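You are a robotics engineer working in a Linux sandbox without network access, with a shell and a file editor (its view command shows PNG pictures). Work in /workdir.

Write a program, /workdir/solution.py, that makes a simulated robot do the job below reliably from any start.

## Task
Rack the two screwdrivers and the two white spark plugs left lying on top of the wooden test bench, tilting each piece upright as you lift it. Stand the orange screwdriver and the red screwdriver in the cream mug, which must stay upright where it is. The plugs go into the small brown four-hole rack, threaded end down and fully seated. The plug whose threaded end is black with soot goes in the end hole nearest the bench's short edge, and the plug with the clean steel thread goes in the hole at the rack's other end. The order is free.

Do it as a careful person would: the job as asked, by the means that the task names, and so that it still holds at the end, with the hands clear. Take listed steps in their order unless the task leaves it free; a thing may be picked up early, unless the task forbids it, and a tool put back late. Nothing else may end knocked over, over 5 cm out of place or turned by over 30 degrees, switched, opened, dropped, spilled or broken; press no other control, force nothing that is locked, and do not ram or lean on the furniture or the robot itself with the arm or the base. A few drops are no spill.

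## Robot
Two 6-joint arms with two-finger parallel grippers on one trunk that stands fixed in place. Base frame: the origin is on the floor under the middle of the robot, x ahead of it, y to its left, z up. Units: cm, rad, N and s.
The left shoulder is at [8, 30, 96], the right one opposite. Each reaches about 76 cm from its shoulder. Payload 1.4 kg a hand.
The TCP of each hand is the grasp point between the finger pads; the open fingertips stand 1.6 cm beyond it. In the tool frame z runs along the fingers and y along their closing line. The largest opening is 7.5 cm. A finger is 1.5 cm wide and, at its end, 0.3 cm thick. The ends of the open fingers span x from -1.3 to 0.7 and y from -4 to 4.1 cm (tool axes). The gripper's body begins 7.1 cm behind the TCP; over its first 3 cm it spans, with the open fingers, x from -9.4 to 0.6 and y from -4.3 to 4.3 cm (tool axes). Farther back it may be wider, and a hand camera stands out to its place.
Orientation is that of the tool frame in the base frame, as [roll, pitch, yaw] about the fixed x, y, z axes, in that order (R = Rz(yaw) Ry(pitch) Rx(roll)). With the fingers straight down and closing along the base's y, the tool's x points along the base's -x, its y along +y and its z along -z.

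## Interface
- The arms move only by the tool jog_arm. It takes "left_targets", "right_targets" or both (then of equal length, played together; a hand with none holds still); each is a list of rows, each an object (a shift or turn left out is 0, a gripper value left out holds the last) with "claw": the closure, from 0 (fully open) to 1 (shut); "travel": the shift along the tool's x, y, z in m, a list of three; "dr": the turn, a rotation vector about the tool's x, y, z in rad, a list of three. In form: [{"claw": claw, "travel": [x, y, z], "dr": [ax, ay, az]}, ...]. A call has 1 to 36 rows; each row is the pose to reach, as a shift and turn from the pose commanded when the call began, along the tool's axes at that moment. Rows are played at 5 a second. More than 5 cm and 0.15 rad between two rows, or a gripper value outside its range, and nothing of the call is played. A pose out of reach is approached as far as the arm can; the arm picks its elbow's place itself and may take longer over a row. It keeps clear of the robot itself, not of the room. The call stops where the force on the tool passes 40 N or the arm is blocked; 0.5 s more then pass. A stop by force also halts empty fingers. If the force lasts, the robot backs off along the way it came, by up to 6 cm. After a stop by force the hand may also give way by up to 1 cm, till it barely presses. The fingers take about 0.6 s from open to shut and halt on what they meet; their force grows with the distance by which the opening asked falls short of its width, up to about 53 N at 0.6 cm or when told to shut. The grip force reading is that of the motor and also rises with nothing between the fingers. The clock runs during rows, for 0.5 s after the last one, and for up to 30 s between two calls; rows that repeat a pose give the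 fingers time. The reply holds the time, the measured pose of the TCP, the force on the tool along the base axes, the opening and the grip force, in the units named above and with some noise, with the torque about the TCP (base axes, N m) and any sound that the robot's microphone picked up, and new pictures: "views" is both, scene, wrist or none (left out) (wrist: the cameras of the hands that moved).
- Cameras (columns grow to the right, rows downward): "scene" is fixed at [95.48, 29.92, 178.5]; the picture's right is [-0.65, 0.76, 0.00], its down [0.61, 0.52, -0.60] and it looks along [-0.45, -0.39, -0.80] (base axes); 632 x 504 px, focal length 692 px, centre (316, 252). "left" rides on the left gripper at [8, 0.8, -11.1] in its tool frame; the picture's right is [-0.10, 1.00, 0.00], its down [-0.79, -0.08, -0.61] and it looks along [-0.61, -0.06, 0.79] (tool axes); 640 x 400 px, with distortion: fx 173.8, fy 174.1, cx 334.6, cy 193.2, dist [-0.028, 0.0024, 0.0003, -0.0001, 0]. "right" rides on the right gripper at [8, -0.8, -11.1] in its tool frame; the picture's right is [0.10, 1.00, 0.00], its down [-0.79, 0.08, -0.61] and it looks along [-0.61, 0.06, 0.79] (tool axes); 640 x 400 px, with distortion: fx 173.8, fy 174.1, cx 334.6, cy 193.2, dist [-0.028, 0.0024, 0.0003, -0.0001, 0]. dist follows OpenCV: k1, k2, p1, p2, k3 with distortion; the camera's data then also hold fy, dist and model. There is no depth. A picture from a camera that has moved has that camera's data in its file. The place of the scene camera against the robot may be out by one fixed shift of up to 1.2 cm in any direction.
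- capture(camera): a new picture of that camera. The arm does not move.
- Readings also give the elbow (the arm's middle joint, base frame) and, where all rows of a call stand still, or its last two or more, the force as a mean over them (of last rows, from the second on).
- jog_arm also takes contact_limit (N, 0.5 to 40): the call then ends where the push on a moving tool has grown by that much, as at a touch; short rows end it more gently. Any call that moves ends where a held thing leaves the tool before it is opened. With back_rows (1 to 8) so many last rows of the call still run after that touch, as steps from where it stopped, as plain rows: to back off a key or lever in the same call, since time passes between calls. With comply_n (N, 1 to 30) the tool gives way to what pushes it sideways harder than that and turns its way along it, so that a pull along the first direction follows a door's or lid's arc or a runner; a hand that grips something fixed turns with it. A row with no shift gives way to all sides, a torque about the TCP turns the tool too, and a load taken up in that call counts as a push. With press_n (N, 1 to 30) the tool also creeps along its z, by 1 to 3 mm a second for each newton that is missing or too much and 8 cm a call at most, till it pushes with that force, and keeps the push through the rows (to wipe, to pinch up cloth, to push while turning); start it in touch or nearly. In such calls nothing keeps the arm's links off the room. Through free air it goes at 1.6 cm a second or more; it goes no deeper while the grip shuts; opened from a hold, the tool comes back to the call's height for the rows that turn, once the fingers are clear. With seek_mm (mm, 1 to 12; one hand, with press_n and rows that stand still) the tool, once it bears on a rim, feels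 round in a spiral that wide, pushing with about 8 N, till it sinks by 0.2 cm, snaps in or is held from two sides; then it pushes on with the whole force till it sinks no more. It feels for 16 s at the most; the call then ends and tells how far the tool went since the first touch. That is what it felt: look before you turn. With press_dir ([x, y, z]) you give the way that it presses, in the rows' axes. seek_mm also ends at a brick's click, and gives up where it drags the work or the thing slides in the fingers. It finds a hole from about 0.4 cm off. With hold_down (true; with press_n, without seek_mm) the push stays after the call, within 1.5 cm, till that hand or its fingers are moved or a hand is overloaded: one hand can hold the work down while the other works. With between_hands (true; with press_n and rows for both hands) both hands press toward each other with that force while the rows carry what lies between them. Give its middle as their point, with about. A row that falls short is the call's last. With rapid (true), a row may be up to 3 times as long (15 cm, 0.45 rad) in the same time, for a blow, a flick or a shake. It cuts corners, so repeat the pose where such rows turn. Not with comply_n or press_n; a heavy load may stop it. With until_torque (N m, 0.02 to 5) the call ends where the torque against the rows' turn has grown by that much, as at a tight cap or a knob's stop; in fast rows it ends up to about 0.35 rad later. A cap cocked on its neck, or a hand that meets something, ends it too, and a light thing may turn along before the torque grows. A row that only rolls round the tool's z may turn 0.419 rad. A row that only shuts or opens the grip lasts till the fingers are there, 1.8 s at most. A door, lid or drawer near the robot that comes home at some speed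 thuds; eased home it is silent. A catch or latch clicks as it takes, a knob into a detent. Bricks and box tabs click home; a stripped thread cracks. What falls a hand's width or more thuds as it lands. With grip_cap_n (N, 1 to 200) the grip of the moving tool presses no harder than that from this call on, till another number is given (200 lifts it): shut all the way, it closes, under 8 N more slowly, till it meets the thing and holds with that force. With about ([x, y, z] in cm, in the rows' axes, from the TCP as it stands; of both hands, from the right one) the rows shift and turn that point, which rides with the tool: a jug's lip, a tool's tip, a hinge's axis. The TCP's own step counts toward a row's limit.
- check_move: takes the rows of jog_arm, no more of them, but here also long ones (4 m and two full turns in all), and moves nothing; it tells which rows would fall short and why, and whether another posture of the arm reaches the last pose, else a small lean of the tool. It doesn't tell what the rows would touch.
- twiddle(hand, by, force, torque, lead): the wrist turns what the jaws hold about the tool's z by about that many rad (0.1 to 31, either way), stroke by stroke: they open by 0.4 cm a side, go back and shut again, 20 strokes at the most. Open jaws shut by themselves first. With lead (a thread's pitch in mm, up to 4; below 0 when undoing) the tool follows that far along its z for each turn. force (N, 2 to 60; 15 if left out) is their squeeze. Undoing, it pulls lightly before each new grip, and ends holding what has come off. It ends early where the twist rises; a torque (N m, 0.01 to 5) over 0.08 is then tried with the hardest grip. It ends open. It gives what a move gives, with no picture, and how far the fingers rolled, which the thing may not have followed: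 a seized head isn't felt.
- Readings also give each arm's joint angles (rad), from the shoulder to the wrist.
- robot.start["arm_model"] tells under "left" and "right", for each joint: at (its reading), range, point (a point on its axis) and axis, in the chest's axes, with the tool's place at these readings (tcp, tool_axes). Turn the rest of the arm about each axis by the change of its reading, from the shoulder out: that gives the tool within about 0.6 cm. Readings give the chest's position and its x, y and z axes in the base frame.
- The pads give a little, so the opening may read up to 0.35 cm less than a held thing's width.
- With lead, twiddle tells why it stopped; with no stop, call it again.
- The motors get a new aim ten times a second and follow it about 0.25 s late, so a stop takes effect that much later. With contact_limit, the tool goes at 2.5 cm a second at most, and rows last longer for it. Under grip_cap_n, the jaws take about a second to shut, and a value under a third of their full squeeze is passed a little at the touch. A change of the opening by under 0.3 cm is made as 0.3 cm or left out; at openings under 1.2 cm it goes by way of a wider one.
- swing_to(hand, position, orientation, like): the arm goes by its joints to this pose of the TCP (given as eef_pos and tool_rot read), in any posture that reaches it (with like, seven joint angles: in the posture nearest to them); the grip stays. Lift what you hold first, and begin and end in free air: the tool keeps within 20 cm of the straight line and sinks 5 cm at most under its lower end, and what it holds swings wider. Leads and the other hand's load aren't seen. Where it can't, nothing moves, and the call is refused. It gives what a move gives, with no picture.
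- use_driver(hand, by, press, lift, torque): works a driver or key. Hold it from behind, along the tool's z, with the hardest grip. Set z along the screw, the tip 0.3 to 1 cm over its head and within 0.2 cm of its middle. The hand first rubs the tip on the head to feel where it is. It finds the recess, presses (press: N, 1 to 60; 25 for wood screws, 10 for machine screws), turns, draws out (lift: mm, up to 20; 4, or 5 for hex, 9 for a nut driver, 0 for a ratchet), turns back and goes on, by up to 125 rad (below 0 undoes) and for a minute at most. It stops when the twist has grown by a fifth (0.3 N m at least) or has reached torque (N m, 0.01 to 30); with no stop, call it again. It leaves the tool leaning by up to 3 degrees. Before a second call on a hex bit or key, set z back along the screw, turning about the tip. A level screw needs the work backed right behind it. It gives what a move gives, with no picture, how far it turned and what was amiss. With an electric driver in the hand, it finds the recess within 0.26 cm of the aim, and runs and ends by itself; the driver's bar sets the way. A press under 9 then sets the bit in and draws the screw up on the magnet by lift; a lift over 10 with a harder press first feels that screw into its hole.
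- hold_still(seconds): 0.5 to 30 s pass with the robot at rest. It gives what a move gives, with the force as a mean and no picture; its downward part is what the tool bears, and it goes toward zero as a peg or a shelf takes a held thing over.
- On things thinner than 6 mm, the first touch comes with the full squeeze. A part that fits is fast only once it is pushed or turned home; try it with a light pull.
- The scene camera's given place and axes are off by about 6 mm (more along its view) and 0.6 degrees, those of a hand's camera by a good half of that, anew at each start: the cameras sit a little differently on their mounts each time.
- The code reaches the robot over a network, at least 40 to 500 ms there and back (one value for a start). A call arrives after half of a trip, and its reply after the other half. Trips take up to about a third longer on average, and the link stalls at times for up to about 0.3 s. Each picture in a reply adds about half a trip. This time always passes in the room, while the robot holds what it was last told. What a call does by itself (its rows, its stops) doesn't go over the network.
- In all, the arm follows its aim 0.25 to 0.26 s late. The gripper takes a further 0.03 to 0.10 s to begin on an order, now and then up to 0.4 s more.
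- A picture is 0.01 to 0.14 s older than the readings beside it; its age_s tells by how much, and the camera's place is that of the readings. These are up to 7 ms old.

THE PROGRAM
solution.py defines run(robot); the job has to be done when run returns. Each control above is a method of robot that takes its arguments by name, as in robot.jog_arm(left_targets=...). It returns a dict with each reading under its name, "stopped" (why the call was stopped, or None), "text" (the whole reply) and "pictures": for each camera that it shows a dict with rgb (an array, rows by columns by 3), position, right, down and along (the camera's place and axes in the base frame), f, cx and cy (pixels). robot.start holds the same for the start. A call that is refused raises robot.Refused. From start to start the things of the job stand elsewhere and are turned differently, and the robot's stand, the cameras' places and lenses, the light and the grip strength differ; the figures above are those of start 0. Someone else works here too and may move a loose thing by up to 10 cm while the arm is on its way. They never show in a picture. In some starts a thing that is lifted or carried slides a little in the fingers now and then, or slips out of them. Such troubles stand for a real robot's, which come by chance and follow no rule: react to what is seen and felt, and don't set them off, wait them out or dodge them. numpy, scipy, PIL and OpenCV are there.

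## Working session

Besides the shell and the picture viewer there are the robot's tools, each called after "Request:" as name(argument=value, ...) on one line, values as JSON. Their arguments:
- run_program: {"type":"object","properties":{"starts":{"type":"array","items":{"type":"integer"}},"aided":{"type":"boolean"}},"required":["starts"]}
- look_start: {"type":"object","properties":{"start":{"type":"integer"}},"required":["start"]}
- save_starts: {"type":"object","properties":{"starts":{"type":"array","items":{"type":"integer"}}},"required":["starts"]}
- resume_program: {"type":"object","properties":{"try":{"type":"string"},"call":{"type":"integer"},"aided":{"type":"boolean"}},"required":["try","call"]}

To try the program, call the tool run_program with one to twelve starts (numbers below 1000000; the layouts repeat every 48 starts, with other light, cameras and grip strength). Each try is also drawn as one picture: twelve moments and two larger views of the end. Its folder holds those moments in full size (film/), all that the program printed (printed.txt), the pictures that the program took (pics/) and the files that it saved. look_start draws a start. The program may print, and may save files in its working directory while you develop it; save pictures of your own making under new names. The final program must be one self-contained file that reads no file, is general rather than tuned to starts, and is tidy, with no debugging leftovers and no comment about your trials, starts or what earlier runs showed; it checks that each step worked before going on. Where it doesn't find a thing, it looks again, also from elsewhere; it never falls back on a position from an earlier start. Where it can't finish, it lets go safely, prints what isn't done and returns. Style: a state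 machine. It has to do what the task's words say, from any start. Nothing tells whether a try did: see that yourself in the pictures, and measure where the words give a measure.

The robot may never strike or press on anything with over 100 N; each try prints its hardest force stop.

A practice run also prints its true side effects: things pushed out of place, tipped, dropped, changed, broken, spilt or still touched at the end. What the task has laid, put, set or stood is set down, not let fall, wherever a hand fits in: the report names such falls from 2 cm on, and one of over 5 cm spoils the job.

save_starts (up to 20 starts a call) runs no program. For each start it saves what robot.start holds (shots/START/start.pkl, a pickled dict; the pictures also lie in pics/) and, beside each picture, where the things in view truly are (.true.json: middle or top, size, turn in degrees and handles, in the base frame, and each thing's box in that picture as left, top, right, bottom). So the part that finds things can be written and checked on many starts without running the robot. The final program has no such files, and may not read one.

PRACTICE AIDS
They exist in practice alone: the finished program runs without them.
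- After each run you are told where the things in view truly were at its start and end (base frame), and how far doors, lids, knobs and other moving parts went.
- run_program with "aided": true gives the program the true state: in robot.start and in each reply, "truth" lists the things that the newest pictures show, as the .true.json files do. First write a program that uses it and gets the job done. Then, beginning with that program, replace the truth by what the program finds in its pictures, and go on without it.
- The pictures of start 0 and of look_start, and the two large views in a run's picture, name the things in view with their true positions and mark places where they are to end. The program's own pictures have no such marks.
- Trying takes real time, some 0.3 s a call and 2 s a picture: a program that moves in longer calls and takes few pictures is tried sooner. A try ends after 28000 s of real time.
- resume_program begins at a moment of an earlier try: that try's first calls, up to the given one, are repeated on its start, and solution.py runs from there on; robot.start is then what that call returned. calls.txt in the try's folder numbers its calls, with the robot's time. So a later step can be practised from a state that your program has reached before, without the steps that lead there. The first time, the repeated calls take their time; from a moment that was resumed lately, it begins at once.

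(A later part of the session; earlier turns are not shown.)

Request:
run_program(starts=[36,37,38,39,40,41,42,43,44,45,46,47], aided=false)

```text
start 36: the program ran to its end; ended at 467 s after 182 calls; force stops 0; side effects: none; picture: runs/018_start36/film.png
truly, at the start (base frame, cm): spare spark plug middle [57.0, -6.0, 87.0], turned 1.0 degrees; fourth plug rack hole top [64.5, 12.0, 87.2], turned 0.0 degrees; short screwdriver middle [49.6, -11.5, 87.3], turned 88.0 degrees; mug middle [65.9, -6.0, 90.7], turned -9.0 degrees; short screwdriver middle [52.1, -17.7, 87.3], turned 100.0 degrees; fouled spark plug middle [45.0, -4.1, 87.0], turned 0.0 degrees; first plug rack hole top [49.5, 12.0, 87.2], turned 0.0 degrees; plug tester blast button middle [51.0, 32.2, 91.2], slid to -0.0 (shut 0.0, open 0.5); plug tester power switch middle [59.0, 30.9, 90.0], turned to -0.0 degrees (shut 0.0, open 50.0); plug tester spark button middle [67.0, 32.2, 91.2], slid to -0.0 (shut 0.0, open 0.5); hitch ball middle [72.0, 23.0, 91.4], turned 0.0 degrees; test bench lamp drawer middle [70.0, -8.7, 63.3], slid to 0.0 (shut 0.0, open 35.9)
truly, at the end (base frame, cm): spare spark plug middle [64.5, 12.2, 91.3], turned 113.0 degrees; fourth plug rack hole top [64.5, 12.0, 87.2], turned 0.0 degrees; short screwdriver middle [65.3, -5.4, 94.2], turned 92.0 degrees; mug middle [65.8, -6.0, 90.7], turned -9.0 degrees; short screwdriver middle [63.6, -7.6, 94.7], turned 46.0 degrees; fouled spark plug middle [49.7, 12.1, 91.3], turned 92.0 degrees; first plug rack hole top [49.5, 12.0, 87.2], turned 0.0 degrees; plug tester blast button middle [51.0, 32.2, 91.2], slid to -0.0 (shut 0.0, open 0.5); plug tester power switch middle [59.0, 30.9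, 90.0], turned to -0.0 degrees (shut 0.0, open 50.0); plug tester spark button middle [67.0, 32.2, 91.2], slid to -0.0 (shut 0.0, open 0.5)
truly, parts that move: plug tester blast button slides from 0 (shut) to 5 (open) mm: -0 at the start, -0 to -0 on the way, -0 at the end; plug tester power switch turns from 0 (shut) to 50 (open) degrees: -0 at the start, -0 to -0 on the way, -0 at the end; plug tester spark button slides from 0 (shut) to 5 (open) mm: -0 at the start, -0 to -0 on the way, -0 at the end; test bench lamp drawer slides from 0 (shut) to 359 (open) mm: 0 at the start, 0 to 0 on the way, 0 at the end; lamp tester power switch turns from 0 (shut) to 50 (open) degrees: -0 at the start, -0 to -0 on the way, -0 at the end; test bench spark plug drawer slides from 0 (shut) to 359 (open) mm: 0 at the start, 0 to 0 on the way, 0 at the end; lamp tester circuit dial turns from 0 (shut) to 135 (open) degrees: 0 at the start, 0 to 0 on the way, 0 at the end
All four pieces are in place.

start 37: the program ran to its end; ended at 421 s after 166 calls; force stops 0; side effects: none; picture: runs/018_start37/film.png
truly, at the start (base frame, cm): spare spark plug middle [57.0, -21.0, 87.0], turned 1.0 degrees; fourth plug rack hole top [64.5, -3.0, 87.2], turned 0.0 degrees; short screwdriver middle [49.6, -26.5, 87.3], turned 88.0 degrees; mug middle [80.2, -14.4, 90.7], turned 24.0 degrees; short screwdriver middle [52.5, -35.0, 87.3], turned 90.0 degrees; fouled spark plug middle [45.0, -19.1, 87.0], turned 0.0 degrees; first plug rack hole top [49.5, -3.0, 87.2], turned 0.0 degrees; plug tester blast button middle [51.0, 17.2, 91.2], slid to -0.0 (shut 0.0, open 0.5); plug tester power switch middle [59.0, 15.9, 90.0], turned to -0.0 degrees (shut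 0.0, open 50.0); plug tester spark button middle [67.0, 17.2, 91.2], slid to -0.0 (shut 0.0, open 0.5)
truly, at the end (base frame, cm): spare spark plug middle [64.6, -3.0, 91.3], turned 174.0 degrees; fourth plug rack hole top [64.5, -3.0, 87.2], turned 0.0 degrees; short screwdriver middle [79.8, -14.5, 94.3], turned -177.0 degrees; mug middle [80.2, -14.4, 90.7], turned 24.0 degrees; short screwdriver middle [77.2, -16.2, 94.6], turned 126.0 degrees; fouled spark plug middle [49.7, -3.0, 91.3], turned 91.0 degrees; first plug rack hole top [49.5, -3.0, 87.2], turned 0.0 degrees; plug tester blast button middle [51.0, 17.2, 91.2], slid to -0.0 (shut 0.0, open 0.5); plug tester power switch middle [59.0, 15.9, 90.0], turned to -0.0 degrees (shut 0.0, open 50.0)
truly, parts that move: plug tester blast button slides from 0 (shut) to 5 (open) mm: -0 at the start, -0 to -0 on the way, -0 at the end; plug tester power switch turns from 0 (shut) to 50 (open) degrees: -0 at the start, -0 to -0 on the way, -0 at the end; plug tester spark button slides from 0 (shut) to 5 (open) mm: -0 at the start, -0 to -0 on the way, -0 at the end; lamp tester power switch turns from 0 (shut) to 50 (open) degrees: -0 at the start, -0 to -0 on the way, -0 at the end; lamp tester circuit dial turns from 0 (shut) to 135 (open) degrees: 0 at the start, 0 to 0 on the way, 0 at the end
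grip was interrupted: stopped in row 6 (right hand): the held thing left the tool; the commanded pose is now the measured one
All four pieces are in place.

start 38: the program ran to its end; ended at 540 s after 237 calls; force stops 0; side effects: none; picture: runs/018_start38/film.png
truly, at the start (base frame, cm): spare spark plug middle [62.0, -1.0, 87.0], turned 1.0 degrees; fourth plug rack hole top [69.5, 17.0, 87.2], turned 0.0 degrees; short screwdriver middle [54.6, -6.5, 87.3], turned 88.0 degrees; mug middle [74.4, 0.7, 90.7], turned -162.0 degrees; short screwdriver middle [61.7, -17.2, 87.3], turned -139.0 degrees; fouled spark plug middle [50.0, 0.9, 87.0], turned 0.0 degrees; first plug rack hole top [54.5, 17.0, 87.2], turned 0.0 degrees; plug tester power switch middle [64.0, 35.9, 90.0], turned to -0.0 degrees (shut 0.0, open 50.0); plug tester spark button middle [72.0, 37.2, 91.2], slid to -0.0 (shut 0.0, open 0.5); hitch ball middle [77.0, 28.0, 91.4], turned 0.0 degrees
truly, at the end (base frame, cm): spare spark plug middle [69.6, 17.2, 91.3], turned 54.0 degrees; fourth plug rack hole top [69.5, 17.0, 87.2], turned 0.0 degrees; short screwdriver middle [75.5, 9.2, 87.3], turned 80.0 degrees; mug middle [74.5, 0.7, 90.7], turned -163.0 degrees; short screwdriver middle [75.4, 0.3, 94.2], turned 147.0 degrees; fouled spark plug middle [54.6, 17.2, 91.3], turned 123.0 degrees; first plug rack hole top [54.5, 17.0, 87.2], turned 0.0 degrees; plug tester blast button middle [56.0, 37.2, 91.2], slid to -0.0 (shut 0.0, open 0.5); plug tester power switch middle [64.0, 35.9, 90.0], turned to -0.0 degrees (shut 0.0, open 50.0)
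truly, parts that move: plug tester power switch turns from 0 (shut) to 50 (open) degrees: -0 at the start, -0 to -0 on the way, -0 at the end; plug tester spark button slides from 0 (shut) to 5 (open) mm: -0 at the start, -0 to -0 on the way, -0 at the end; plug tester blast button slides from 0 (shut) to 5 (open) mm: -0 at the start, -0 to -0 on the way, -0 at the end; test bench spark plug drawer slides from 0 (shut) to 359 (open) mm: 0 at the start, 0 to 0 on the way, 0 at the end; lamp tester power switch turns from 0 (shut) to 50 (open) degrees: -0 at the start, -0 to -0 on the way, -0 at the end; lamp tester circuit dial turns from 0 (shut) to 135 (open) degrees: 0 at the start, 0 to 0 on the way, 0 at the end
grip was interrupted: stopped in row 6 (right hand): the held thing left the tool; the commanded pose is now the measured one
carry was interrupted: stopped in row 7 (left hand): the held thing left the tool; the commanded pose is now the measured one
Not done: orange screwdriver

start 39: the program ran to its end; ended at 529 s after 218 calls; force stops 0; side effects: none; picture: runs/018_start39/film.png
truly, at the start (base frame, cm): spare spark plug middle [57.0, -11.0, 87.0], turned 1.0 degrees; fourth plug rack hole top [64.5, 7.0, 87.2], turned 0.0 degrees; short screwdriver middle [49.6, -16.5, 87.3], turned 88.0 degrees; mug middle [80.0, -20.0, 90.7], turned -159.0 degrees; short screwdriver middle [56.0, -28.5, 87.3], turned 135.0 degrees; fouled spark plug middle [45.0, -9.1, 87.0], turned 0.0 degrees; first plug rack hole top [49.5, 7.0, 87.2], turned 0.0 degrees; plug tester blast button middle [51.0, 27.2, 91.2], slid to -0.0 (shut 0.0, open 0.5); plug tester power switch middle [59.0, 25.9, 90.0], turned to -0.0 degrees (shut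 0.0, open 50.0); plug tester spark button middle [67.0, 27.2, 91.2], slid to -0.0 (shut 0.0, open 0.5); hitch ball middle [72.0, 18.0, 91.4], turned 0.0 degrees
truly, at the end (base frame, cm): spare spark plug middle [64.7, 7.1, 91.3], turned 102.0 degrees; fourth plug rack hole top [64.5, 7.0, 87.2], turned 0.0 degrees; short screwdriver middle [80.8, -18.6, 94.2], turned 44.0 degrees; mug middle [80.0, -20.0, 90.7], turned -160.0 degrees; short screwdriver middle [81.8, -21.3, 94.6], turned 164.0 degrees; fouled spark plug middle [49.8, 7.0, 91.3], turned -89.0 degrees; first plug rack hole top [49.5, 7.0, 87.2], turned 0.0 degrees; plug tester blast button middle [51.0, 27.2, 91.2], slid to -0.0 (shut 0.0, open 0.5); plug tester power switch middle [59.0, 25.9, 90.0], turned to -0.0 degrees (shut 0.0, open 50.0); plug tester spark button middle [67.0, 27.2, 91.2], slid to -0.0 (shut 0.0, open 0.5)
truly, parts that move: plug tester blast button slides from 0 (shut) to 5 (open) mm: -0 at the start, -0 to -0 on the way, -0 at the end; plug tester power switch turns from 0 (shut) to 50 (open) degrees: -0 at the start, -0 to -0 on the way, -0 at the end; plug tester spark button slides from 0 (shut) to 5 (open) mm: -0 at the start, -0 to -0 on the way, -0 at the end; lamp tester power switch turns from 0 (shut) to 50 (open) degrees: -0 at the start, -0 to -0 on the way, -0 at the end; lamp tester circuit dial turns from 0 (shut) to 135 (open) degrees: 0 at the start, 0 to 0 on the way, 0 at the end; test bench spark plug drawer slides from 0 (shut) to 359 (open) mm: 0 at the start, 0 to 0 on the way, 0 at the end; test bench lamp drawer slides from 0 (shut) to 359 (open) mm: 0 at the start, 0 to 0 on the way, 0 at the end
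grip was interrupted: stopped in row 6 (right hand): the held thing left the tool; the commanded pose is now the measured one
the clean plug stopped 0.9 cm short
grip was interrupted: stopped in row 6 (right hand): the held thing left the tool; the commanded pose is now the measured one
All four pieces are in place.

start 40: the program ran to its end; ended at 453 s after 213 calls; force stops 0; side effects: none; picture: runs/018_start40/film.png
truly, at the start (base frame, cm): spare spark plug middle [57.0, -21.0, 87.0], turned 1.0 degrees; fourth plug rack hole top [64.5, -3.0, 87.2], turned 0.0 degrees; short screwdriver middle [49.6, -26.5, 87.3], turned 88.0 degrees; mug middle [81.7, -22.8, 90.7], turned -137.0 degrees; short screwdriver middle [54.6, -37.5, 87.3], turned 110.0 degrees; fouled spark plug middle [45.0, -19.1, 87.0], turned 0.0 degrees; first plug rack hole top [49.5, -3.0, 87.2], turned 0.0 degrees; plug tester blast button middle [51.0, 17.2, 91.2], slid to -0.0 (shut 0.0, open 0.5); plug tester power switch middle [59.0, 15.9, 90.0], turned to -0.0 degrees (shut 0.0, open 50.0); plug tester spark button middle [67.0, 17.2, 91.2], slid to -0.0 (shut 0.0, open 0.5)
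truly, at the end (base frame, cm): spare spark plug middle [64.3, -3.1, 91.3], turned 99.0 degrees; fourth plug rack hole top [64.5, -3.0, 87.2], turned 0.0 degrees; short screwdriver middle [82.3, -20.5, 94.2], turned 101.0 degrees; mug middle [81.7, -22.8, 90.7], turned -136.0 degrees; short screwdriver middle [82.4, -23.3, 94.9], turned 113.0 degrees; fouled spark plug middle [49.5, -3.0, 91.3], turned 90.0 degrees; first plug rack hole top [49.5, -3.0, 87.2], turned 0.0 degrees; plug tester blast button middle [51.0, 17.2, 91.2], slid to -0.0 (shut 0.0, open 0.5); plug tester power switch middle [59.0, 15.9, 90.0], turned to -0.0 degrees (shut 0.0, open 50.0)
truly, parts that move: plug tester blast button slides from 0 (shut) to 5 (open) mm: -0 at the start, -0 to -0 on the way, -0 at the end; plug tester power switch turns from 0 (shut) to 50 (open) degrees: -0 at the start, -0 to -0 on the way, -0 at the end; plug tester spark button slides from 0 (shut) to 5 (open) mm: -0 at the start, -0 to -0 on the way, -0 at the end; lamp tester power switch turns from 0 (shut) to 50 (open) degrees: -0 at the start, -0 to -0 on the way, -0 at the end; lamp tester circuit dial turns from 0 (shut) to 135 (open) degrees: 0 at the start, 0 to 0 on the way, 0 at the end
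grip was interrupted: stopped in row 7 (right hand): the held thing left the tool; the commanded pose is now the measured one
All four pieces are in place.

start 41: the program ran to its end; ended at 516 s after 198 calls; force stops 0; side effects: none; picture: runs/018_start41/film.png
truly, at the start (base frame, cm): spare spark plug middle [57.0, -6.0, 87.0], turned 1.0 degrees; fourth plug rack hole top [64.5, 12.0, 87.2], turned 0.0 degrees; short screwdriver middle [49.6, -11.5, 87.3], turned 88.0 degrees; mug middle [71.4, -15.1, 90.7], turned -170.0 degrees; short screwdriver middle [51.4, -27.1, 87.3], turned 96.0 degrees; fouled spark plug middle [45.0, -4.1, 87.0], turned 0.0 degrees; first plug rack hole top [49.5, 12.0, 87.2], turned 0.0 degrees; plug tester blast button middle [51.0, 32.2, 91.2], slid to -0.0 (shut 0.0, open 0.5); plug tester power switch middle [59.0, 30.9, 90.0], turned to -0.0 degrees (shut 0.0, open 50.0); plug tester spark button middle [67.0, 32.2, 91.2], slid to -0.0 (shut 0.0, open 0.5); test bench spark plug drawer middle [70.0, -8.7, 73.8], slid to 0.0 (shut 0.0, open 35.9); hitch ball middle [72.0, 23.0, 91.4], turned 0.0 degrees; test bench lamp drawer middle [70.0, -8.7, 63.3], slid to 0.0 (shut 0.0, open 35.9)
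truly, at the end (base frame, cm): spare spark plug middle [64.5, 12.2, 91.3], turned 106.0 degrees; fourth plug rack hole top [64.5, 12.0, 87.2], turned 0.0 degrees; short screwdriver middle [74.0, -13.8, 94.2], turned 83.0 degrees; mug middle [71.5, -15.1, 90.7], turned -169.0 degrees; short screwdriver middle [72.6, -16.6, 94.9], turned 98.0 degrees; fouled spark plug middle [49.3, 11.9, 91.3], turned 73.0 degrees; first plug rack hole top [49.5, 12.0, 87.2], turned 0.0 degrees; plug tester blast button middle [51.0, 32.2, 91.2], slid to -0.0 (shut 0.0, open 0.5); plug tester power switch middle [59.0, 30.9, 90.0], turned to -0.0 degrees (shut 0.0, open 50.0); plug tester spark button middle [67.0, 32.2, 91.2], slid to -0.0 (shut 0.0, open 0.5)
truly, parts that move: plug tester blast button slides from 0 (shut) to 5 (open) mm: -0 at the start, -0 to -0 on the way, -0 at the end; plug tester power switch turns from 0 (shut) to 50 (open) degrees: -0 at the start, -0 to -0 on the way, -0 at the end; plug tester spark button slides from 0 (shut) to 5 (open) mm: -0 at the start, -0 to -0 on the way, -0 at the end; test bench spark plug drawer slides from 0 (shut) to 359 (open) mm: 0 at the start, 0 to 0 on the way, 0 at the end; test bench lamp drawer slides from 0 (shut) to 359 (open) mm: 0 at the start, 0 to 0 on the way, 0 at the end; lamp tester power switch turns from 0 (shut) to 50 (open) degrees: -0 at the start, -0 to -0 on the way, -0 at the end; lamp tester circuit dial turns from 0 (shut) to 135 (open) degrees: 0 at the start, 0 to 0 on the way, 0 at the end
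All four pieces are in place.

start 42: the program ran to its end; ended at 568 s after 243 calls; force stops 0; side effects: none; picture: runs/018_start42/film.png
truly, at the start (base frame, cm): spare spark plug middle [57.0, -1.0, 87.0], turned 1.0 degrees; fourth plug rack hole top [64.5, 17.0, 87.2], turned 0.0 degrees; short screwdriver middle [49.6, -6.5, 87.3], turned 88.0 degrees; mug middle [80.1, -12.8, 90.7], turned -104.0 degrees; short screwdriver middle [55.9, -16.4, 87.3], turned 59.0 degrees; fouled spark plug middle [45.0, 0.9, 87.0], turned 0.0 degrees; first plug rack hole top [49.5, 17.0, 87.2], turned 0.0 degrees; plug tester spark button middle [67.0, 37.2, 91.2], slid to -0.0 (shut 0.0, open 0.5); hitch ball middle [72.0, 28.0, 91.4], turned 0.0 degrees; test bench spark plug drawer middle [70.0, -3.7, 73.8], slid to 0.0 (shut 0.0, open 35.9)
truly, at the end (base frame, cm): spare spark plug middle [64.4, 16.8, 91.3], turned 114.0 degrees; fourth plug rack hole top [64.5, 17.0, 87.2], turned 0.0 degrees; short screwdriver middle [79.5, -10.4, 94.2], turned 49.0 degrees; mug middle [80.1, -12.8, 90.7], turned -104.0 degrees; short screwdriver middle [80.8, -12.9, 94.6], turned 115.0 degrees; fouled spark plug middle [49.4, 17.1, 91.3], turned -176.0 degrees; first plug rack hole top [49.5, 17.0, 87.2], turned 0.0 degrees; plug tester blast button middle [51.0, 37.2, 91.2], slid to -0.0 (shut 0.0, open 0.5); plug tester power switch middle [59.0, 35.9, 90.0], turned to -0.0 degrees (shut 0.0, open 50.0); plug tester spark button middle [67.0, 37.2, 91.2], slid to -0.0 (shut 0.0, open 0.5)
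truly, parts that move: plug tester spark button slides from 0 (shut) to 5 (open) mm: -0 at the start, -0 to -0 on the way, -0 at the end; test bench spark plug drawer slides from 0 (shut) to 359 (open) mm: 0 at the start, 0 to 0 on the way, 0 at the end; plug tester blast button slides from 0 (shut) to 5 (open) mm: -0 at the start, -0 to -0 on the way, -0 at the end; plug tester power switch turns from 0 (shut) to 50 (open) degrees: -0 at the start, -0 to -0 on the way, -0 at the end; lamp tester power switch turns from 0 (shut) to 50 (open) degrees: -0 at the start, -0 to -0 on the way, -0 at the end; lamp tester circuit dial turns from 0 (shut) to 135 (open) degrees: 0 at the start, 0 to 0 on the way, 0 at the end
All four pieces are in place.

start 43: the program ran to its end; ended at 418 s after 178 calls; force stops 0; side effects: none; picture: runs/018_start43/film.png
truly, at the start (base frame, cm): spare spark plug middle [57.0, -1.0, 87.0], turned 1.0 degrees; fourth plug rack hole top [64.5, 17.0, 87.2], turned 0.0 degrees; short screwdriver middle [49.6, -6.5, 87.3], turned 88.0 degrees; mug middle [76.0, 3.2, 90.7], turned 79.0 degrees; short screwdriver middle [56.6, -18.6, 87.3], turned -152.0 degrees; fouled spark plug middle [45.0, 0.9, 87.0], turned 0.0 degrees; first plug rack hole top [49.5, 17.0, 87.2], turned 0.0 degrees; plug tester blast button middle [51.0, 37.2, 91.2], slid to -0.0 (shut 0.0, open 0.5); plug tester power switch middle [59.0, 35.9, 90.0], turned to -0.0 degrees (shut 0.0, open 50.0); plug tester spark button middle [67.0, 37.2, 91.2], slid to -0.0 (shut 0.0, open 0.5); hitch ball middle [72.0, 28.0, 91.4], turned 0.0 degrees; test bench spark plug drawer middle [70.0, -3.7, 73.8], slid to 0.0 (shut 0.0, open 35.9)
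truly, at the end (base frame, cm): spare spark plug middle [64.4, 17.2, 91.3], turned 54.0 degrees; fourth plug rack hole top [64.5, 17.0, 87.2], turned 0.0 degrees; short screwdriver middle [76.3, 2.9, 94.5], turned -119.0 degrees; mug middle [75.9, 3.2, 90.7], turned 81.0 degrees; short screwdriver middle [74.4, 0.7, 94.2], turned 137.0 degrees; fouled spark plug middle [49.5, 17.3, 91.3], turned 150.0 degrees; first plug rack hole top [49.5, 17.0, 87.2], turned 0.0 degrees; plug tester blast button middle [51.0, 37.2, 91.2], slid to -0.0 (shut 0.0, open 0.5); plug tester power switch middle [59.0, 35.9, 90.0], turned to -0.0 degrees (shut 0.0, open 50.0); plug tester spark button middle [67.0, 37.2, 91.2], slid to -0.0 (shut 0.0, open 0.5)
truly, parts that move: plug tester blast button slides from 0 (shut) to 5 (open) mm: -0 at the start, -0 to -0 on the way, -0 at the end; plug tester power switch turns from 0 (shut) to 50 (open) degrees: -0 at the start, -0 to -0 on the way, -0 at the end; plug tester spark button slides from 0 (shut) to 5 (open) mm: -0 at the start, -0 to -0 on the way, -0 at the end; test bench spark plug drawer slides from 0 (shut) to 359 (open) mm: 0 at the start, 0 to 0 on the way, 0 at the end; test bench lamp drawer slides from 0 (shut) to 359 (open) mm: 0 at the start, 0 to 0 on the way, 0 at the end; lamp tester power switch turns from 0 (shut) to 50 (open) degrees: -0 at the start, -0 to -0 on the way, -0 at the end; lamp tester circuit dial turns from 0 (shut) to 135 (open) degrees: 0 at the start, 0 to 0 on the way, 0 at the end
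carry was interrupted: stopped in row 8 (right hand): the held thing left the tool; the commanded pose is now the measured one
the clean plug has shifted in the fingers
All four pieces are in place.

start 44: the program ran to its end; ended at 614 s after 234 calls; force stops 0; side effects: none; picture: runs/018_start44/film.png
truly, at the start (base frame, cm): spare spark plug middle [57.0, -1.0, 87.0], turned 1.0 degrees; fourth plug rack hole top [64.5, 17.0, 87.2], turned 0.0 degrees; short screwdriver middle [49.6, -6.5, 87.3], turned 88.0 degrees; mug middle [75.6, 5.0, 90.7], turned -16.0 degrees; short screwdriver middle [58.7, -16.5, 87.3], turned -67.0 degrees; fouled spark plug middle [45.0, 0.9, 87.0], turned 0.0 degrees; first plug rack hole top [49.5, 17.0, 87.2], turned 0.0 degrees; plug tester blast button middle [51.0, 37.2, 91.2], slid to -0.0 (shut 0.0, open 0.5); plug tester power switch middle [59.0, 35.9, 90.0], turned to -0.0 degrees (shut 0.0, open 50.0); plug tester spark button middle [67.0, 37.2, 91.2], slid to -0.0 (shut 0.0, open 0.5); hitch ball middle [72.0, 28.0, 91.4], turned 0.0 degrees; test bench spark plug drawer middle [70.0, -3.7, 73.8], slid to 0.0 (shut 0.0, open 35.9)
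truly, at the end (base frame, cm): spare spark plug middle [64.5, 16.9, 91.3], turned 47.0 degrees; fourth plug rack hole top [64.5, 17.0, 87.2], turned 0.0 degrees; short screwdriver middle [73.0, 4.5, 94.3], turned 158.0 degrees; mug middle [75.6, 5.0, 90.7], turned -16.0 degrees; short screwdriver middle [74.2, 7.4, 95.1], turned 61.0 degrees; fouled spark plug middle [49.3, 17.1, 91.3], turned 99.0 degrees; first plug rack hole top [49.5, 17.0, 87.2], turned 0.0 degrees; plug tester blast button middle [51.0, 37.2, 91.2], slid to -0.0 (shut 0.0, open 0.5); plug tester power switch middle [59.0, 35.9, 90.0], turned to -0.0 degrees (shut 0.0, open 50.0); plug tester spark button middle [67.0, 37.2, 91.2], slid to -0.0 (shut 0.0, open 0.5)
truly, parts that move: plug tester blast button slides from 0 (shut) to 5 (open) mm: -0 at the start, -0 to -0 on the way, -0 at the end; plug tester power switch turns from 0 (shut) to 50 (open) degrees: -0 at the start, -0 to -0 on the way, -0 at the end; plug tester spark button slides from 0 (shut) to 5 (open) mm: -0 at the start, -0 to -0 on the way, -0 at the end; test bench spark plug drawer slides from 0 (shut) to 359 (open) mm: 0 at the start, 0 to 0 on the way, 0 at the end; lamp tester circuit dial turns from 0 (shut) to 135 (open) degrees: 0 at the start, 0 to 0 on the way, 0 at the end; lamp tester power switch turns from 0 (shut) to 50 (open) degrees: -0 at the start, -0 to -0 on the way, -0 at the end; test bench lamp drawer slides from 0 (shut) to 359 (open) mm: 0 at the start, 0 to 0 on the way, 0 at the end
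the clean plug has shifted in the fingers
All four pieces are in place.

start 45: the program ran to its end; ended at 460 s after 180 calls; force stops 0; side effects: none; picture: runs/018_start45/film.png
truly, at the start (base frame, cm): spare spark plug middle [57.0, -6.0, 87.0], turned 1.0 degrees; fourth plug rack hole top [64.5, 12.0, 87.2], turned 0.0 degrees; short screwdriver middle [49.6, -11.5, 87.3], turned 88.0 degrees; mug middle [74.3, 0.2, 90.7], turned 103.0 degrees; short screwdriver middle [55.4, -25.9, 87.3], turned 112.0 degrees; fouled spark plug middle [45.0, -4.1, 87.0], turned 0.0 degrees; first plug rack hole top [49.5, 12.0, 87.2], turned 0.0 degrees; plug tester power switch middle [59.0, 30.9, 90.0], turned to -0.0 degrees (shut 0.0, open 50.0); plug tester spark button middle [67.0, 32.2, 91.2], slid to -0.0 (shut 0.0, open 0.5); hitch ball middle [72.0, 23.0, 91.4], turned 0.0 degrees; test bench lamp drawer middle [70.0, -8.7, 63.3], slid to 0.0 (shut 0.0, open 35.9)
truly, at the end (base frame, cm): spare spark plug middle [64.6, 11.9, 91.3], turned 113.0 degrees; fourth plug rack hole top [64.5, 12.0, 87.2], turned 0.0 degrees; short screwdriver middle [76.2, -1.9, 94.2], turned 19.0 degrees; mug middle [74.6, 0.3, 90.7], turned 102.0 degrees; short screwdriver middle [73.5, -0.3, 94.8], turned 119.0 degrees; fouled spark plug middle [49.4, 12.1, 91.3], turned 98.0 degrees; first plug rack hole top [49.5, 12.0, 87.2], turned 0.0 degrees; plug tester blast button middle [51.0, 32.2, 91.2], slid to -0.0 (shut 0.0, open 0.5); plug tester power switch middle [59.0, 30.9, 90.0], turned to -0.0 degrees (shut 0.0, open 50.0); plug tester spark button middle [67.0, 32.2, 91.2], slid to -0.0 (shut 0.0, open 0.5)
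truly, parts that move: plug tester power switch turns from 0 (shut) to 50 (open) degrees: -0 at the start, -0 to -0 on the way, -0 at the end; plug tester spark button slides from 0 (shut) to 5 (open) mm: -0 at the start, -0 to -0 on the way, -0 at the end; test bench lamp drawer slides from 0 (shut) to 359 (open) mm: 0 at the start, 0 to 0 on the way, 0 at the end; plug tester blast button slides from 0 (shut) to 5 (open) mm: -0 at the start, -0 to -0 on the way, -0 at the end; lamp tester power switch turns from 0 (shut) to 50 (open) degrees: -0 at the start, -0 to -0 on the way, -0 at the end; lamp tester circuit dial turns from 0 (shut) to 135 (open) degrees: 0 at the start, 0 to 0 on the way, 0 at the end; test bench spark plug drawer slides from 0 (shut) to 359 (open) mm: 0 at the start, 0 to 0 on the way, 0 at the end
All four pieces are in place.

start 46: the program ran to its end; ended at 477 s after 185 calls; force stops 0; side effects: none; picture: runs/018_start46/film.png
truly, at the start (base frame, cm): spare spark plug middle [57.0, -11.0, 87.0], turned 1.0 degrees; fourth plug rack hole top [64.5, 7.0, 87.2], turned 0.0 degrees; short screwdriver middle [49.6, -16.5, 87.3], turned 88.0 degrees; mug middle [81.3, -23.5, 90.7], turned -106.0 degrees; short screwdriver middle [55.2, -27.2, 87.3], turned 61.0 degrees; fouled spark plug middle [45.0, -9.1, 87.0], turned 0.0 degrees; first plug rack hole top [49.5, 7.0, 87.2], turned 0.0 degrees; plug tester blast button middle [51.0, 27.2, 91.2], slid to -0.0 (shut 0.0, open 0.5); plug tester power switch middle [59.0, 25.9, 90.0], turned to -0.0 degrees (shut 0.0, open 50.0); plug tester spark button middle [67.0, 27.2, 91.2], slid to -0.0 (shut 0.0, open 0.5); hitch ball middle [72.0, 18.0, 91.4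], turned 0.0 degrees
truly, at the end (base frame, cm): spare spark plug middle [64.7, 7.2, 91.3], turned 106.0 degrees; fourth plug rack hole top [64.5, 7.0, 87.2], turned 0.0 degrees; short screwdriver middle [81.5, -23.0, 94.2], turned 92.0 degrees; mug middle [81.3, -23.5, 90.7], turned -106.0 degrees; short screwdriver middle [80.9, -20.2, 94.9], turned 82.0 degrees; fouled spark plug middle [49.6, 7.1, 91.3], turned 90.0 degrees; first plug rack hole top [49.5, 7.0, 87.2], turned 0.0 degrees; plug tester blast button middle [51.0, 27.2, 91.2], slid to -0.0 (shut 0.0, open 0.5); plug tester power switch middle [59.0, 25.9, 90.0], turned to -0.0 degrees (shut 0.0, open 50.0); plug tester spark button middle [67.0, 27.2, 91.2], slid to -0.0 (shut 0.0, open 0.5)
truly, parts that move: plug tester blast button slides from 0 (shut) to 5 (open) mm: -0 at the start, -0 to -0 on the way, -0 at the end; plug tester power switch turns from 0 (shut) to 50 (open) degrees: -0 at the start, -0 to -0 on the way, -0 at the end; plug tester spark button slides from 0 (shut) to 5 (open) mm: -0 at the start, -0 to -0 on the way, -0 at the end; lamp tester power switch turns from 0 (shut) to 50 (open) degrees: -0 at the start, -0 to -0 on the way, -0 at the end; lamp tester circuit dial turns from 0 (shut) to 135 (open) degrees: 0 at the start, 0 to 0 on the way, 0 at the end
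All four pieces are in place.

start 47: the program ran to its end; ended at 555 s after 210 calls; force stops 0; side effects: none; picture: runs/018_start47/film.png
truly, at the start (base frame, cm): spare spark plug middle [57.0, -1.0, 87.0], turned 1.0 degrees; fourth plug rack hole top [64.5, 17.0, 87.2], turned 0.0 degrees; short screwdriver middle [49.6, -6.5, 87.3], turned 88.0 degrees; mug middle [75.4, -4.1, 90.7], turned -96.0 degrees; short screwdriver middle [57.3, -18.0, 87.3], turned -141.0 degrees; fouled spark plug middle [45.0, 0.9, 87.0], turned 0.0 degrees; first plug rack hole top [49.5, 17.0, 87.2], turned 0.0 degrees; plug tester blast button middle [51.0, 37.2, 91.2], slid to -0.0 (shut 0.0, open 0.5); plug tester power switch middle [59.0, 35.9, 90.0], turned to -0.0 degrees (shut 0.0, open 50.0); plug tester spark button middle [67.0, 37.2, 91.2], slid to -0.0 (shut 0.0, open 0.5); hitch ball middle [72.0, 28.0, 91.4], turned 0.0 degrees; test bench spark plug drawer middle [70.0, -3.7, 73.8], slid to 0.0 (shut 0.0, open 35.9)
truly, at the end (base frame, cm): spare spark plug middle [64.7, 17.1, 91.3], turned 54.0 degrees; fourth plug rack hole top [64.5, 17.0, 87.2], turned 0.0 degrees; short screwdriver middle [74.3, -3.7, 94.8], turned 135.0 degrees; mug middle [75.4, -4.1, 90.7], turned -96.0 degrees; short screwdriver middle [75.7, -1.1, 94.2], turned -171.0 degrees; fouled spark plug middle [49.4, 16.8, 91.3], turned 98.0 degrees; first plug rack hole top [49.5, 17.0, 87.2], turned 0.0 degrees; plug tester blast button middle [51.0, 37.2, 91.2], slid to -0.0 (shut 0.0, open 0.5); plug tester power switch middle [59.0, 35.9, 90.0], turned to -0.0 degrees (shut 0.0, open 50.0); plug tester spark button middle [67.0, 37.2, 91.2], slid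 to -0.0 (shut 0.0, open 0.5)
truly, parts that move: plug tester blast button slides from 0 (shut) to 5 (open) mm: -0 at the start, -0 to -0 on the way, -0 at the end; plug tester power switch turns from 0 (shut) to 50 (open) degrees: -0 at the start, -0 to -0 on the way, -0 at the end; plug tester spark button slides from 0 (shut) to 5 (open) mm: -0 at the start, -0 to -0 on the way, -0 at the end; test bench spark plug drawer slides from 0 (shut) to 359 (open) mm: 0 at the start, 0 to 0 on the way, 0 at the end; test bench lamp drawer slides from 0 (shut) to 359 (open) mm: 0 at the start, 0 to 0 on the way, 0 at the end; lamp tester power switch turns from 0 (shut) to 50 (open) degrees: -0 at the start, -0 to -0 on the way, -0 at the end; lamp tester circuit dial turns from 0 (shut) to 135 (open) degrees: 0 at the start, 0 to 0 on the way, 0 at the end
All four pieces are in place.
```

```bash
cd /workdir; ls; ls runs | tail -15; ls runs/018_start38; wc -l solution.py
```

```text
dev
pics
runs
shots
solution.py
start0
017_start56
017_start57
017_start58
018_start36
018_start37
018_start38
018_start39
018_start40
018_start41
018_start42
018_start43
018_start44
018_start45
018_start46
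018_start47
calls.txt
film
film.png
pics
printed.txt
solution.py
1957 solution.py
```

View /workdir/runs/018_start38/film.png

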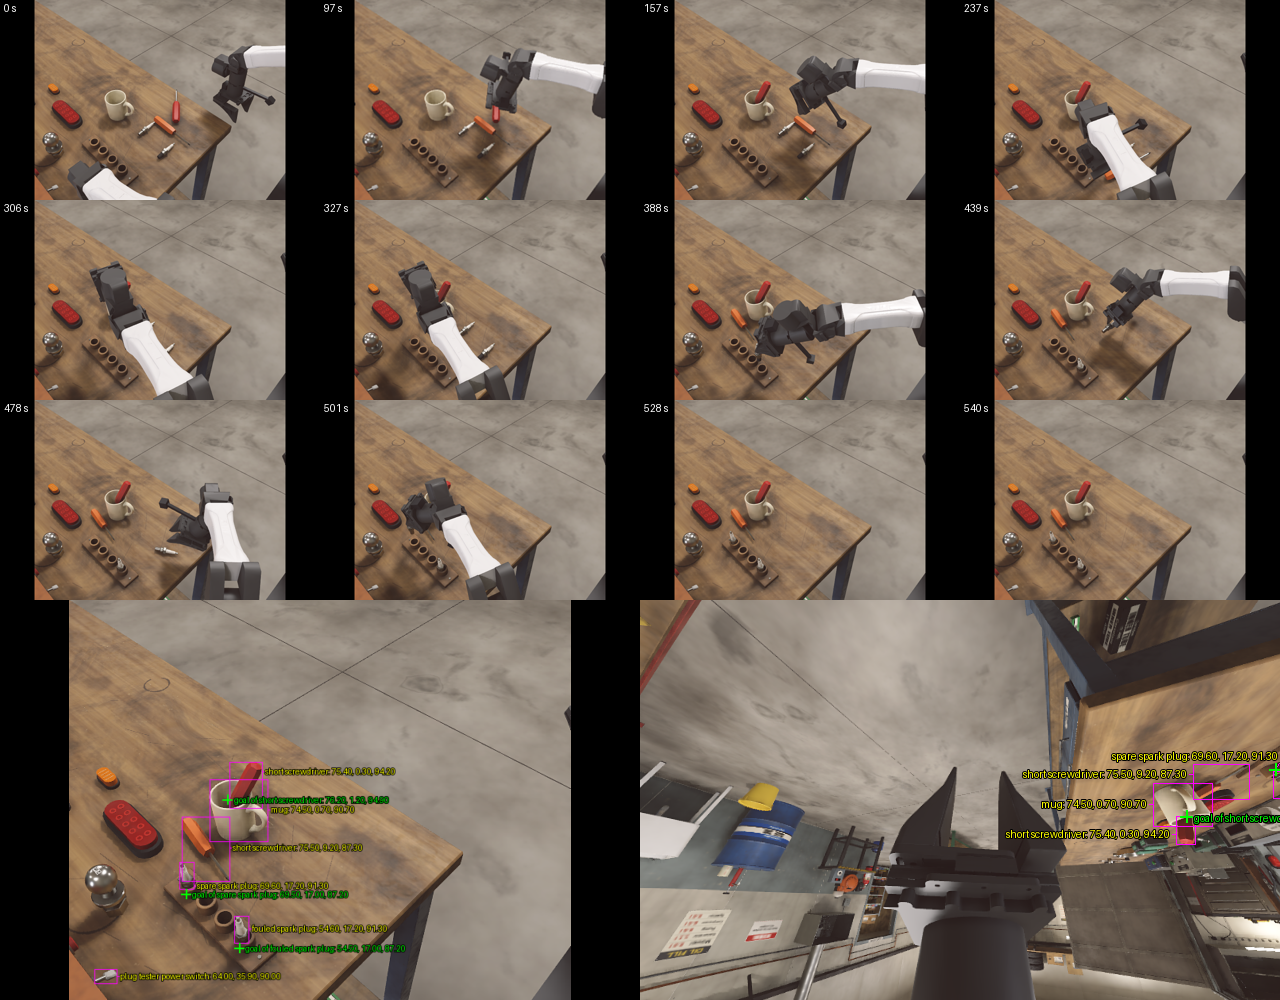

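```bash
cd /workdir; cat runs/018_start38/printed.txt; awk '{print substr($0,1,200)}' runs/018_start38/calls.txt | sed -n 1,400p | awk 'NR>75' | head -120
```

```text
grip was interrupted: stopped in row 6 (right hand): the held thing left the tool; the commanded pose is now the measured one
carry was interrupted: stopped in row 7 (left hand): the held thing left the tool; the commanded pose is now the measured one
Not done: orange screwdriver
76 199.4 s jog_arm
77 204.2 s jog_arm
78 204.9 s jog_arm
79 207.3 s jog_arm
80 208.1 s jog_arm
81 210.7 s jog_arm
82 212.3 s jog_arm
83 213.7 s jog_arm
84 214.8 s jog_arm
85 216.0 s jog_arm
86 217.8 s jog_arm
87 219.0 s jog_arm
88 221.2 s jog_arm
89 222.0 s jog_arm
90 228.5 s jog_arm
91 229.3 s swing_to
92 230.1 s jog_arm
93 233.2 s jog_arm
94 236.3 s jog_arm
95 237.1 s jog_arm
96 239.9 s jog_arm
97 240.7 s jog_arm
98 244.2 s jog_arm
99 245.5 s jog_arm
100 247.3 s jog_arm
101 248.1 s jog_arm
102 251.2 s jog_arm
103 252.8 s jog_arm
104 254.6 s jog_arm
105 258.2 s jog_arm
106 259.0 s swing_to
107 259.8 s jog_arm
108 262.7 s jog_arm
109 266.1 s jog_arm
110 266.9 s jog_arm
111 269.8 s jog_arm
112 270.6 s jog_arm
113 273.0 s jog_arm
114 275.2 s jog_arm
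115 276.6 s jog_arm
116 278.3 s jog_arm
117 279.1 s jog_arm
118 285.7 s jog_arm
119 286.9 s jog_arm
120 287.7 s jog_arm
121 290.5 s jog_arm
122 291.3 s jog_arm
123 294.6 s jog_arm
124 295.4 s jog_arm
125 298.2 s jog_arm
126 299.0 s jog_arm
127 302.1 s jog_arm
128 302.8 s jog_arm
129 305.5 s jog_arm
130 306.3 s jog_arm
131 309.2 s jog_arm
132 310.0 s jog_arm
133 312.6 s jog_arm
134 313.4 s jog_arm
135 316.1 s jog_arm
136 316.9 s jog_arm
137 319.3 s jog_arm
138 320.1 s jog_arm
139 322.6 s jog_arm
140 323.4 s jog_arm
141 326.2 s jog_arm
142 327.0 s jog_arm
143 329.3 s jog_arm
144 330.1 s jog_arm
145 333.1 s jog_arm
146 333.9 s jog_arm
147 336.2 s jog_arm
148 338.0 s jog_arm
149 340.4 s jog_arm
150 341.6 s jog_arm
151 343.7 s jog_arm
152 344.9 s jog_arm
153 346.7 s jog_arm
154 347.5 s jog_arm
155 354.3 s jog_arm
156 355.1 s swing_to
157 355.9 s jog_arm
158 359.8 s jog_arm
159 363.4 s jog_arm
160 364.1 s jog_arm
161 368.9 s jog_arm
162 369.6 s jog_arm
163 375.4 s jog_arm
164 376.9 s jog_arm
165 378.7 s jog_arm
166 379.5 s jog_arm
167 386.0 s jog_arm
168 387.6 s jog_arm
169 388.4 s jog_arm
170 391.4 s jog_arm
171 392.6 s jog_arm
172 393.4 s jog_arm
173 395.9 s jog_arm
174 397.0 s jog_arm
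175 398.6 s jog_arm
176 400.6 s jog_arm
177 401.8 s jog_arm
178 403.8 s jog_arm
179 404.6 s jog_arm
180 413.2 s jog_arm
181 414.0 s swing_to
182 414.8 s jog_arm
183 418.6 s jog_arm
184 423.4 s jog_arm
185 424.1 s jog_arm
186 428.7 s jog_arm
187 429.5 s jog_arm
188 434.9 s jog_arm
189 436.3 s jog_arm
190 438.1 s jog_arm
191 438.9 s jog_arm
192 443.0 s jog_arm
193 443.8 s jog_arm
194 446.2 s jog_arm
195 447.0 s jog_arm
```

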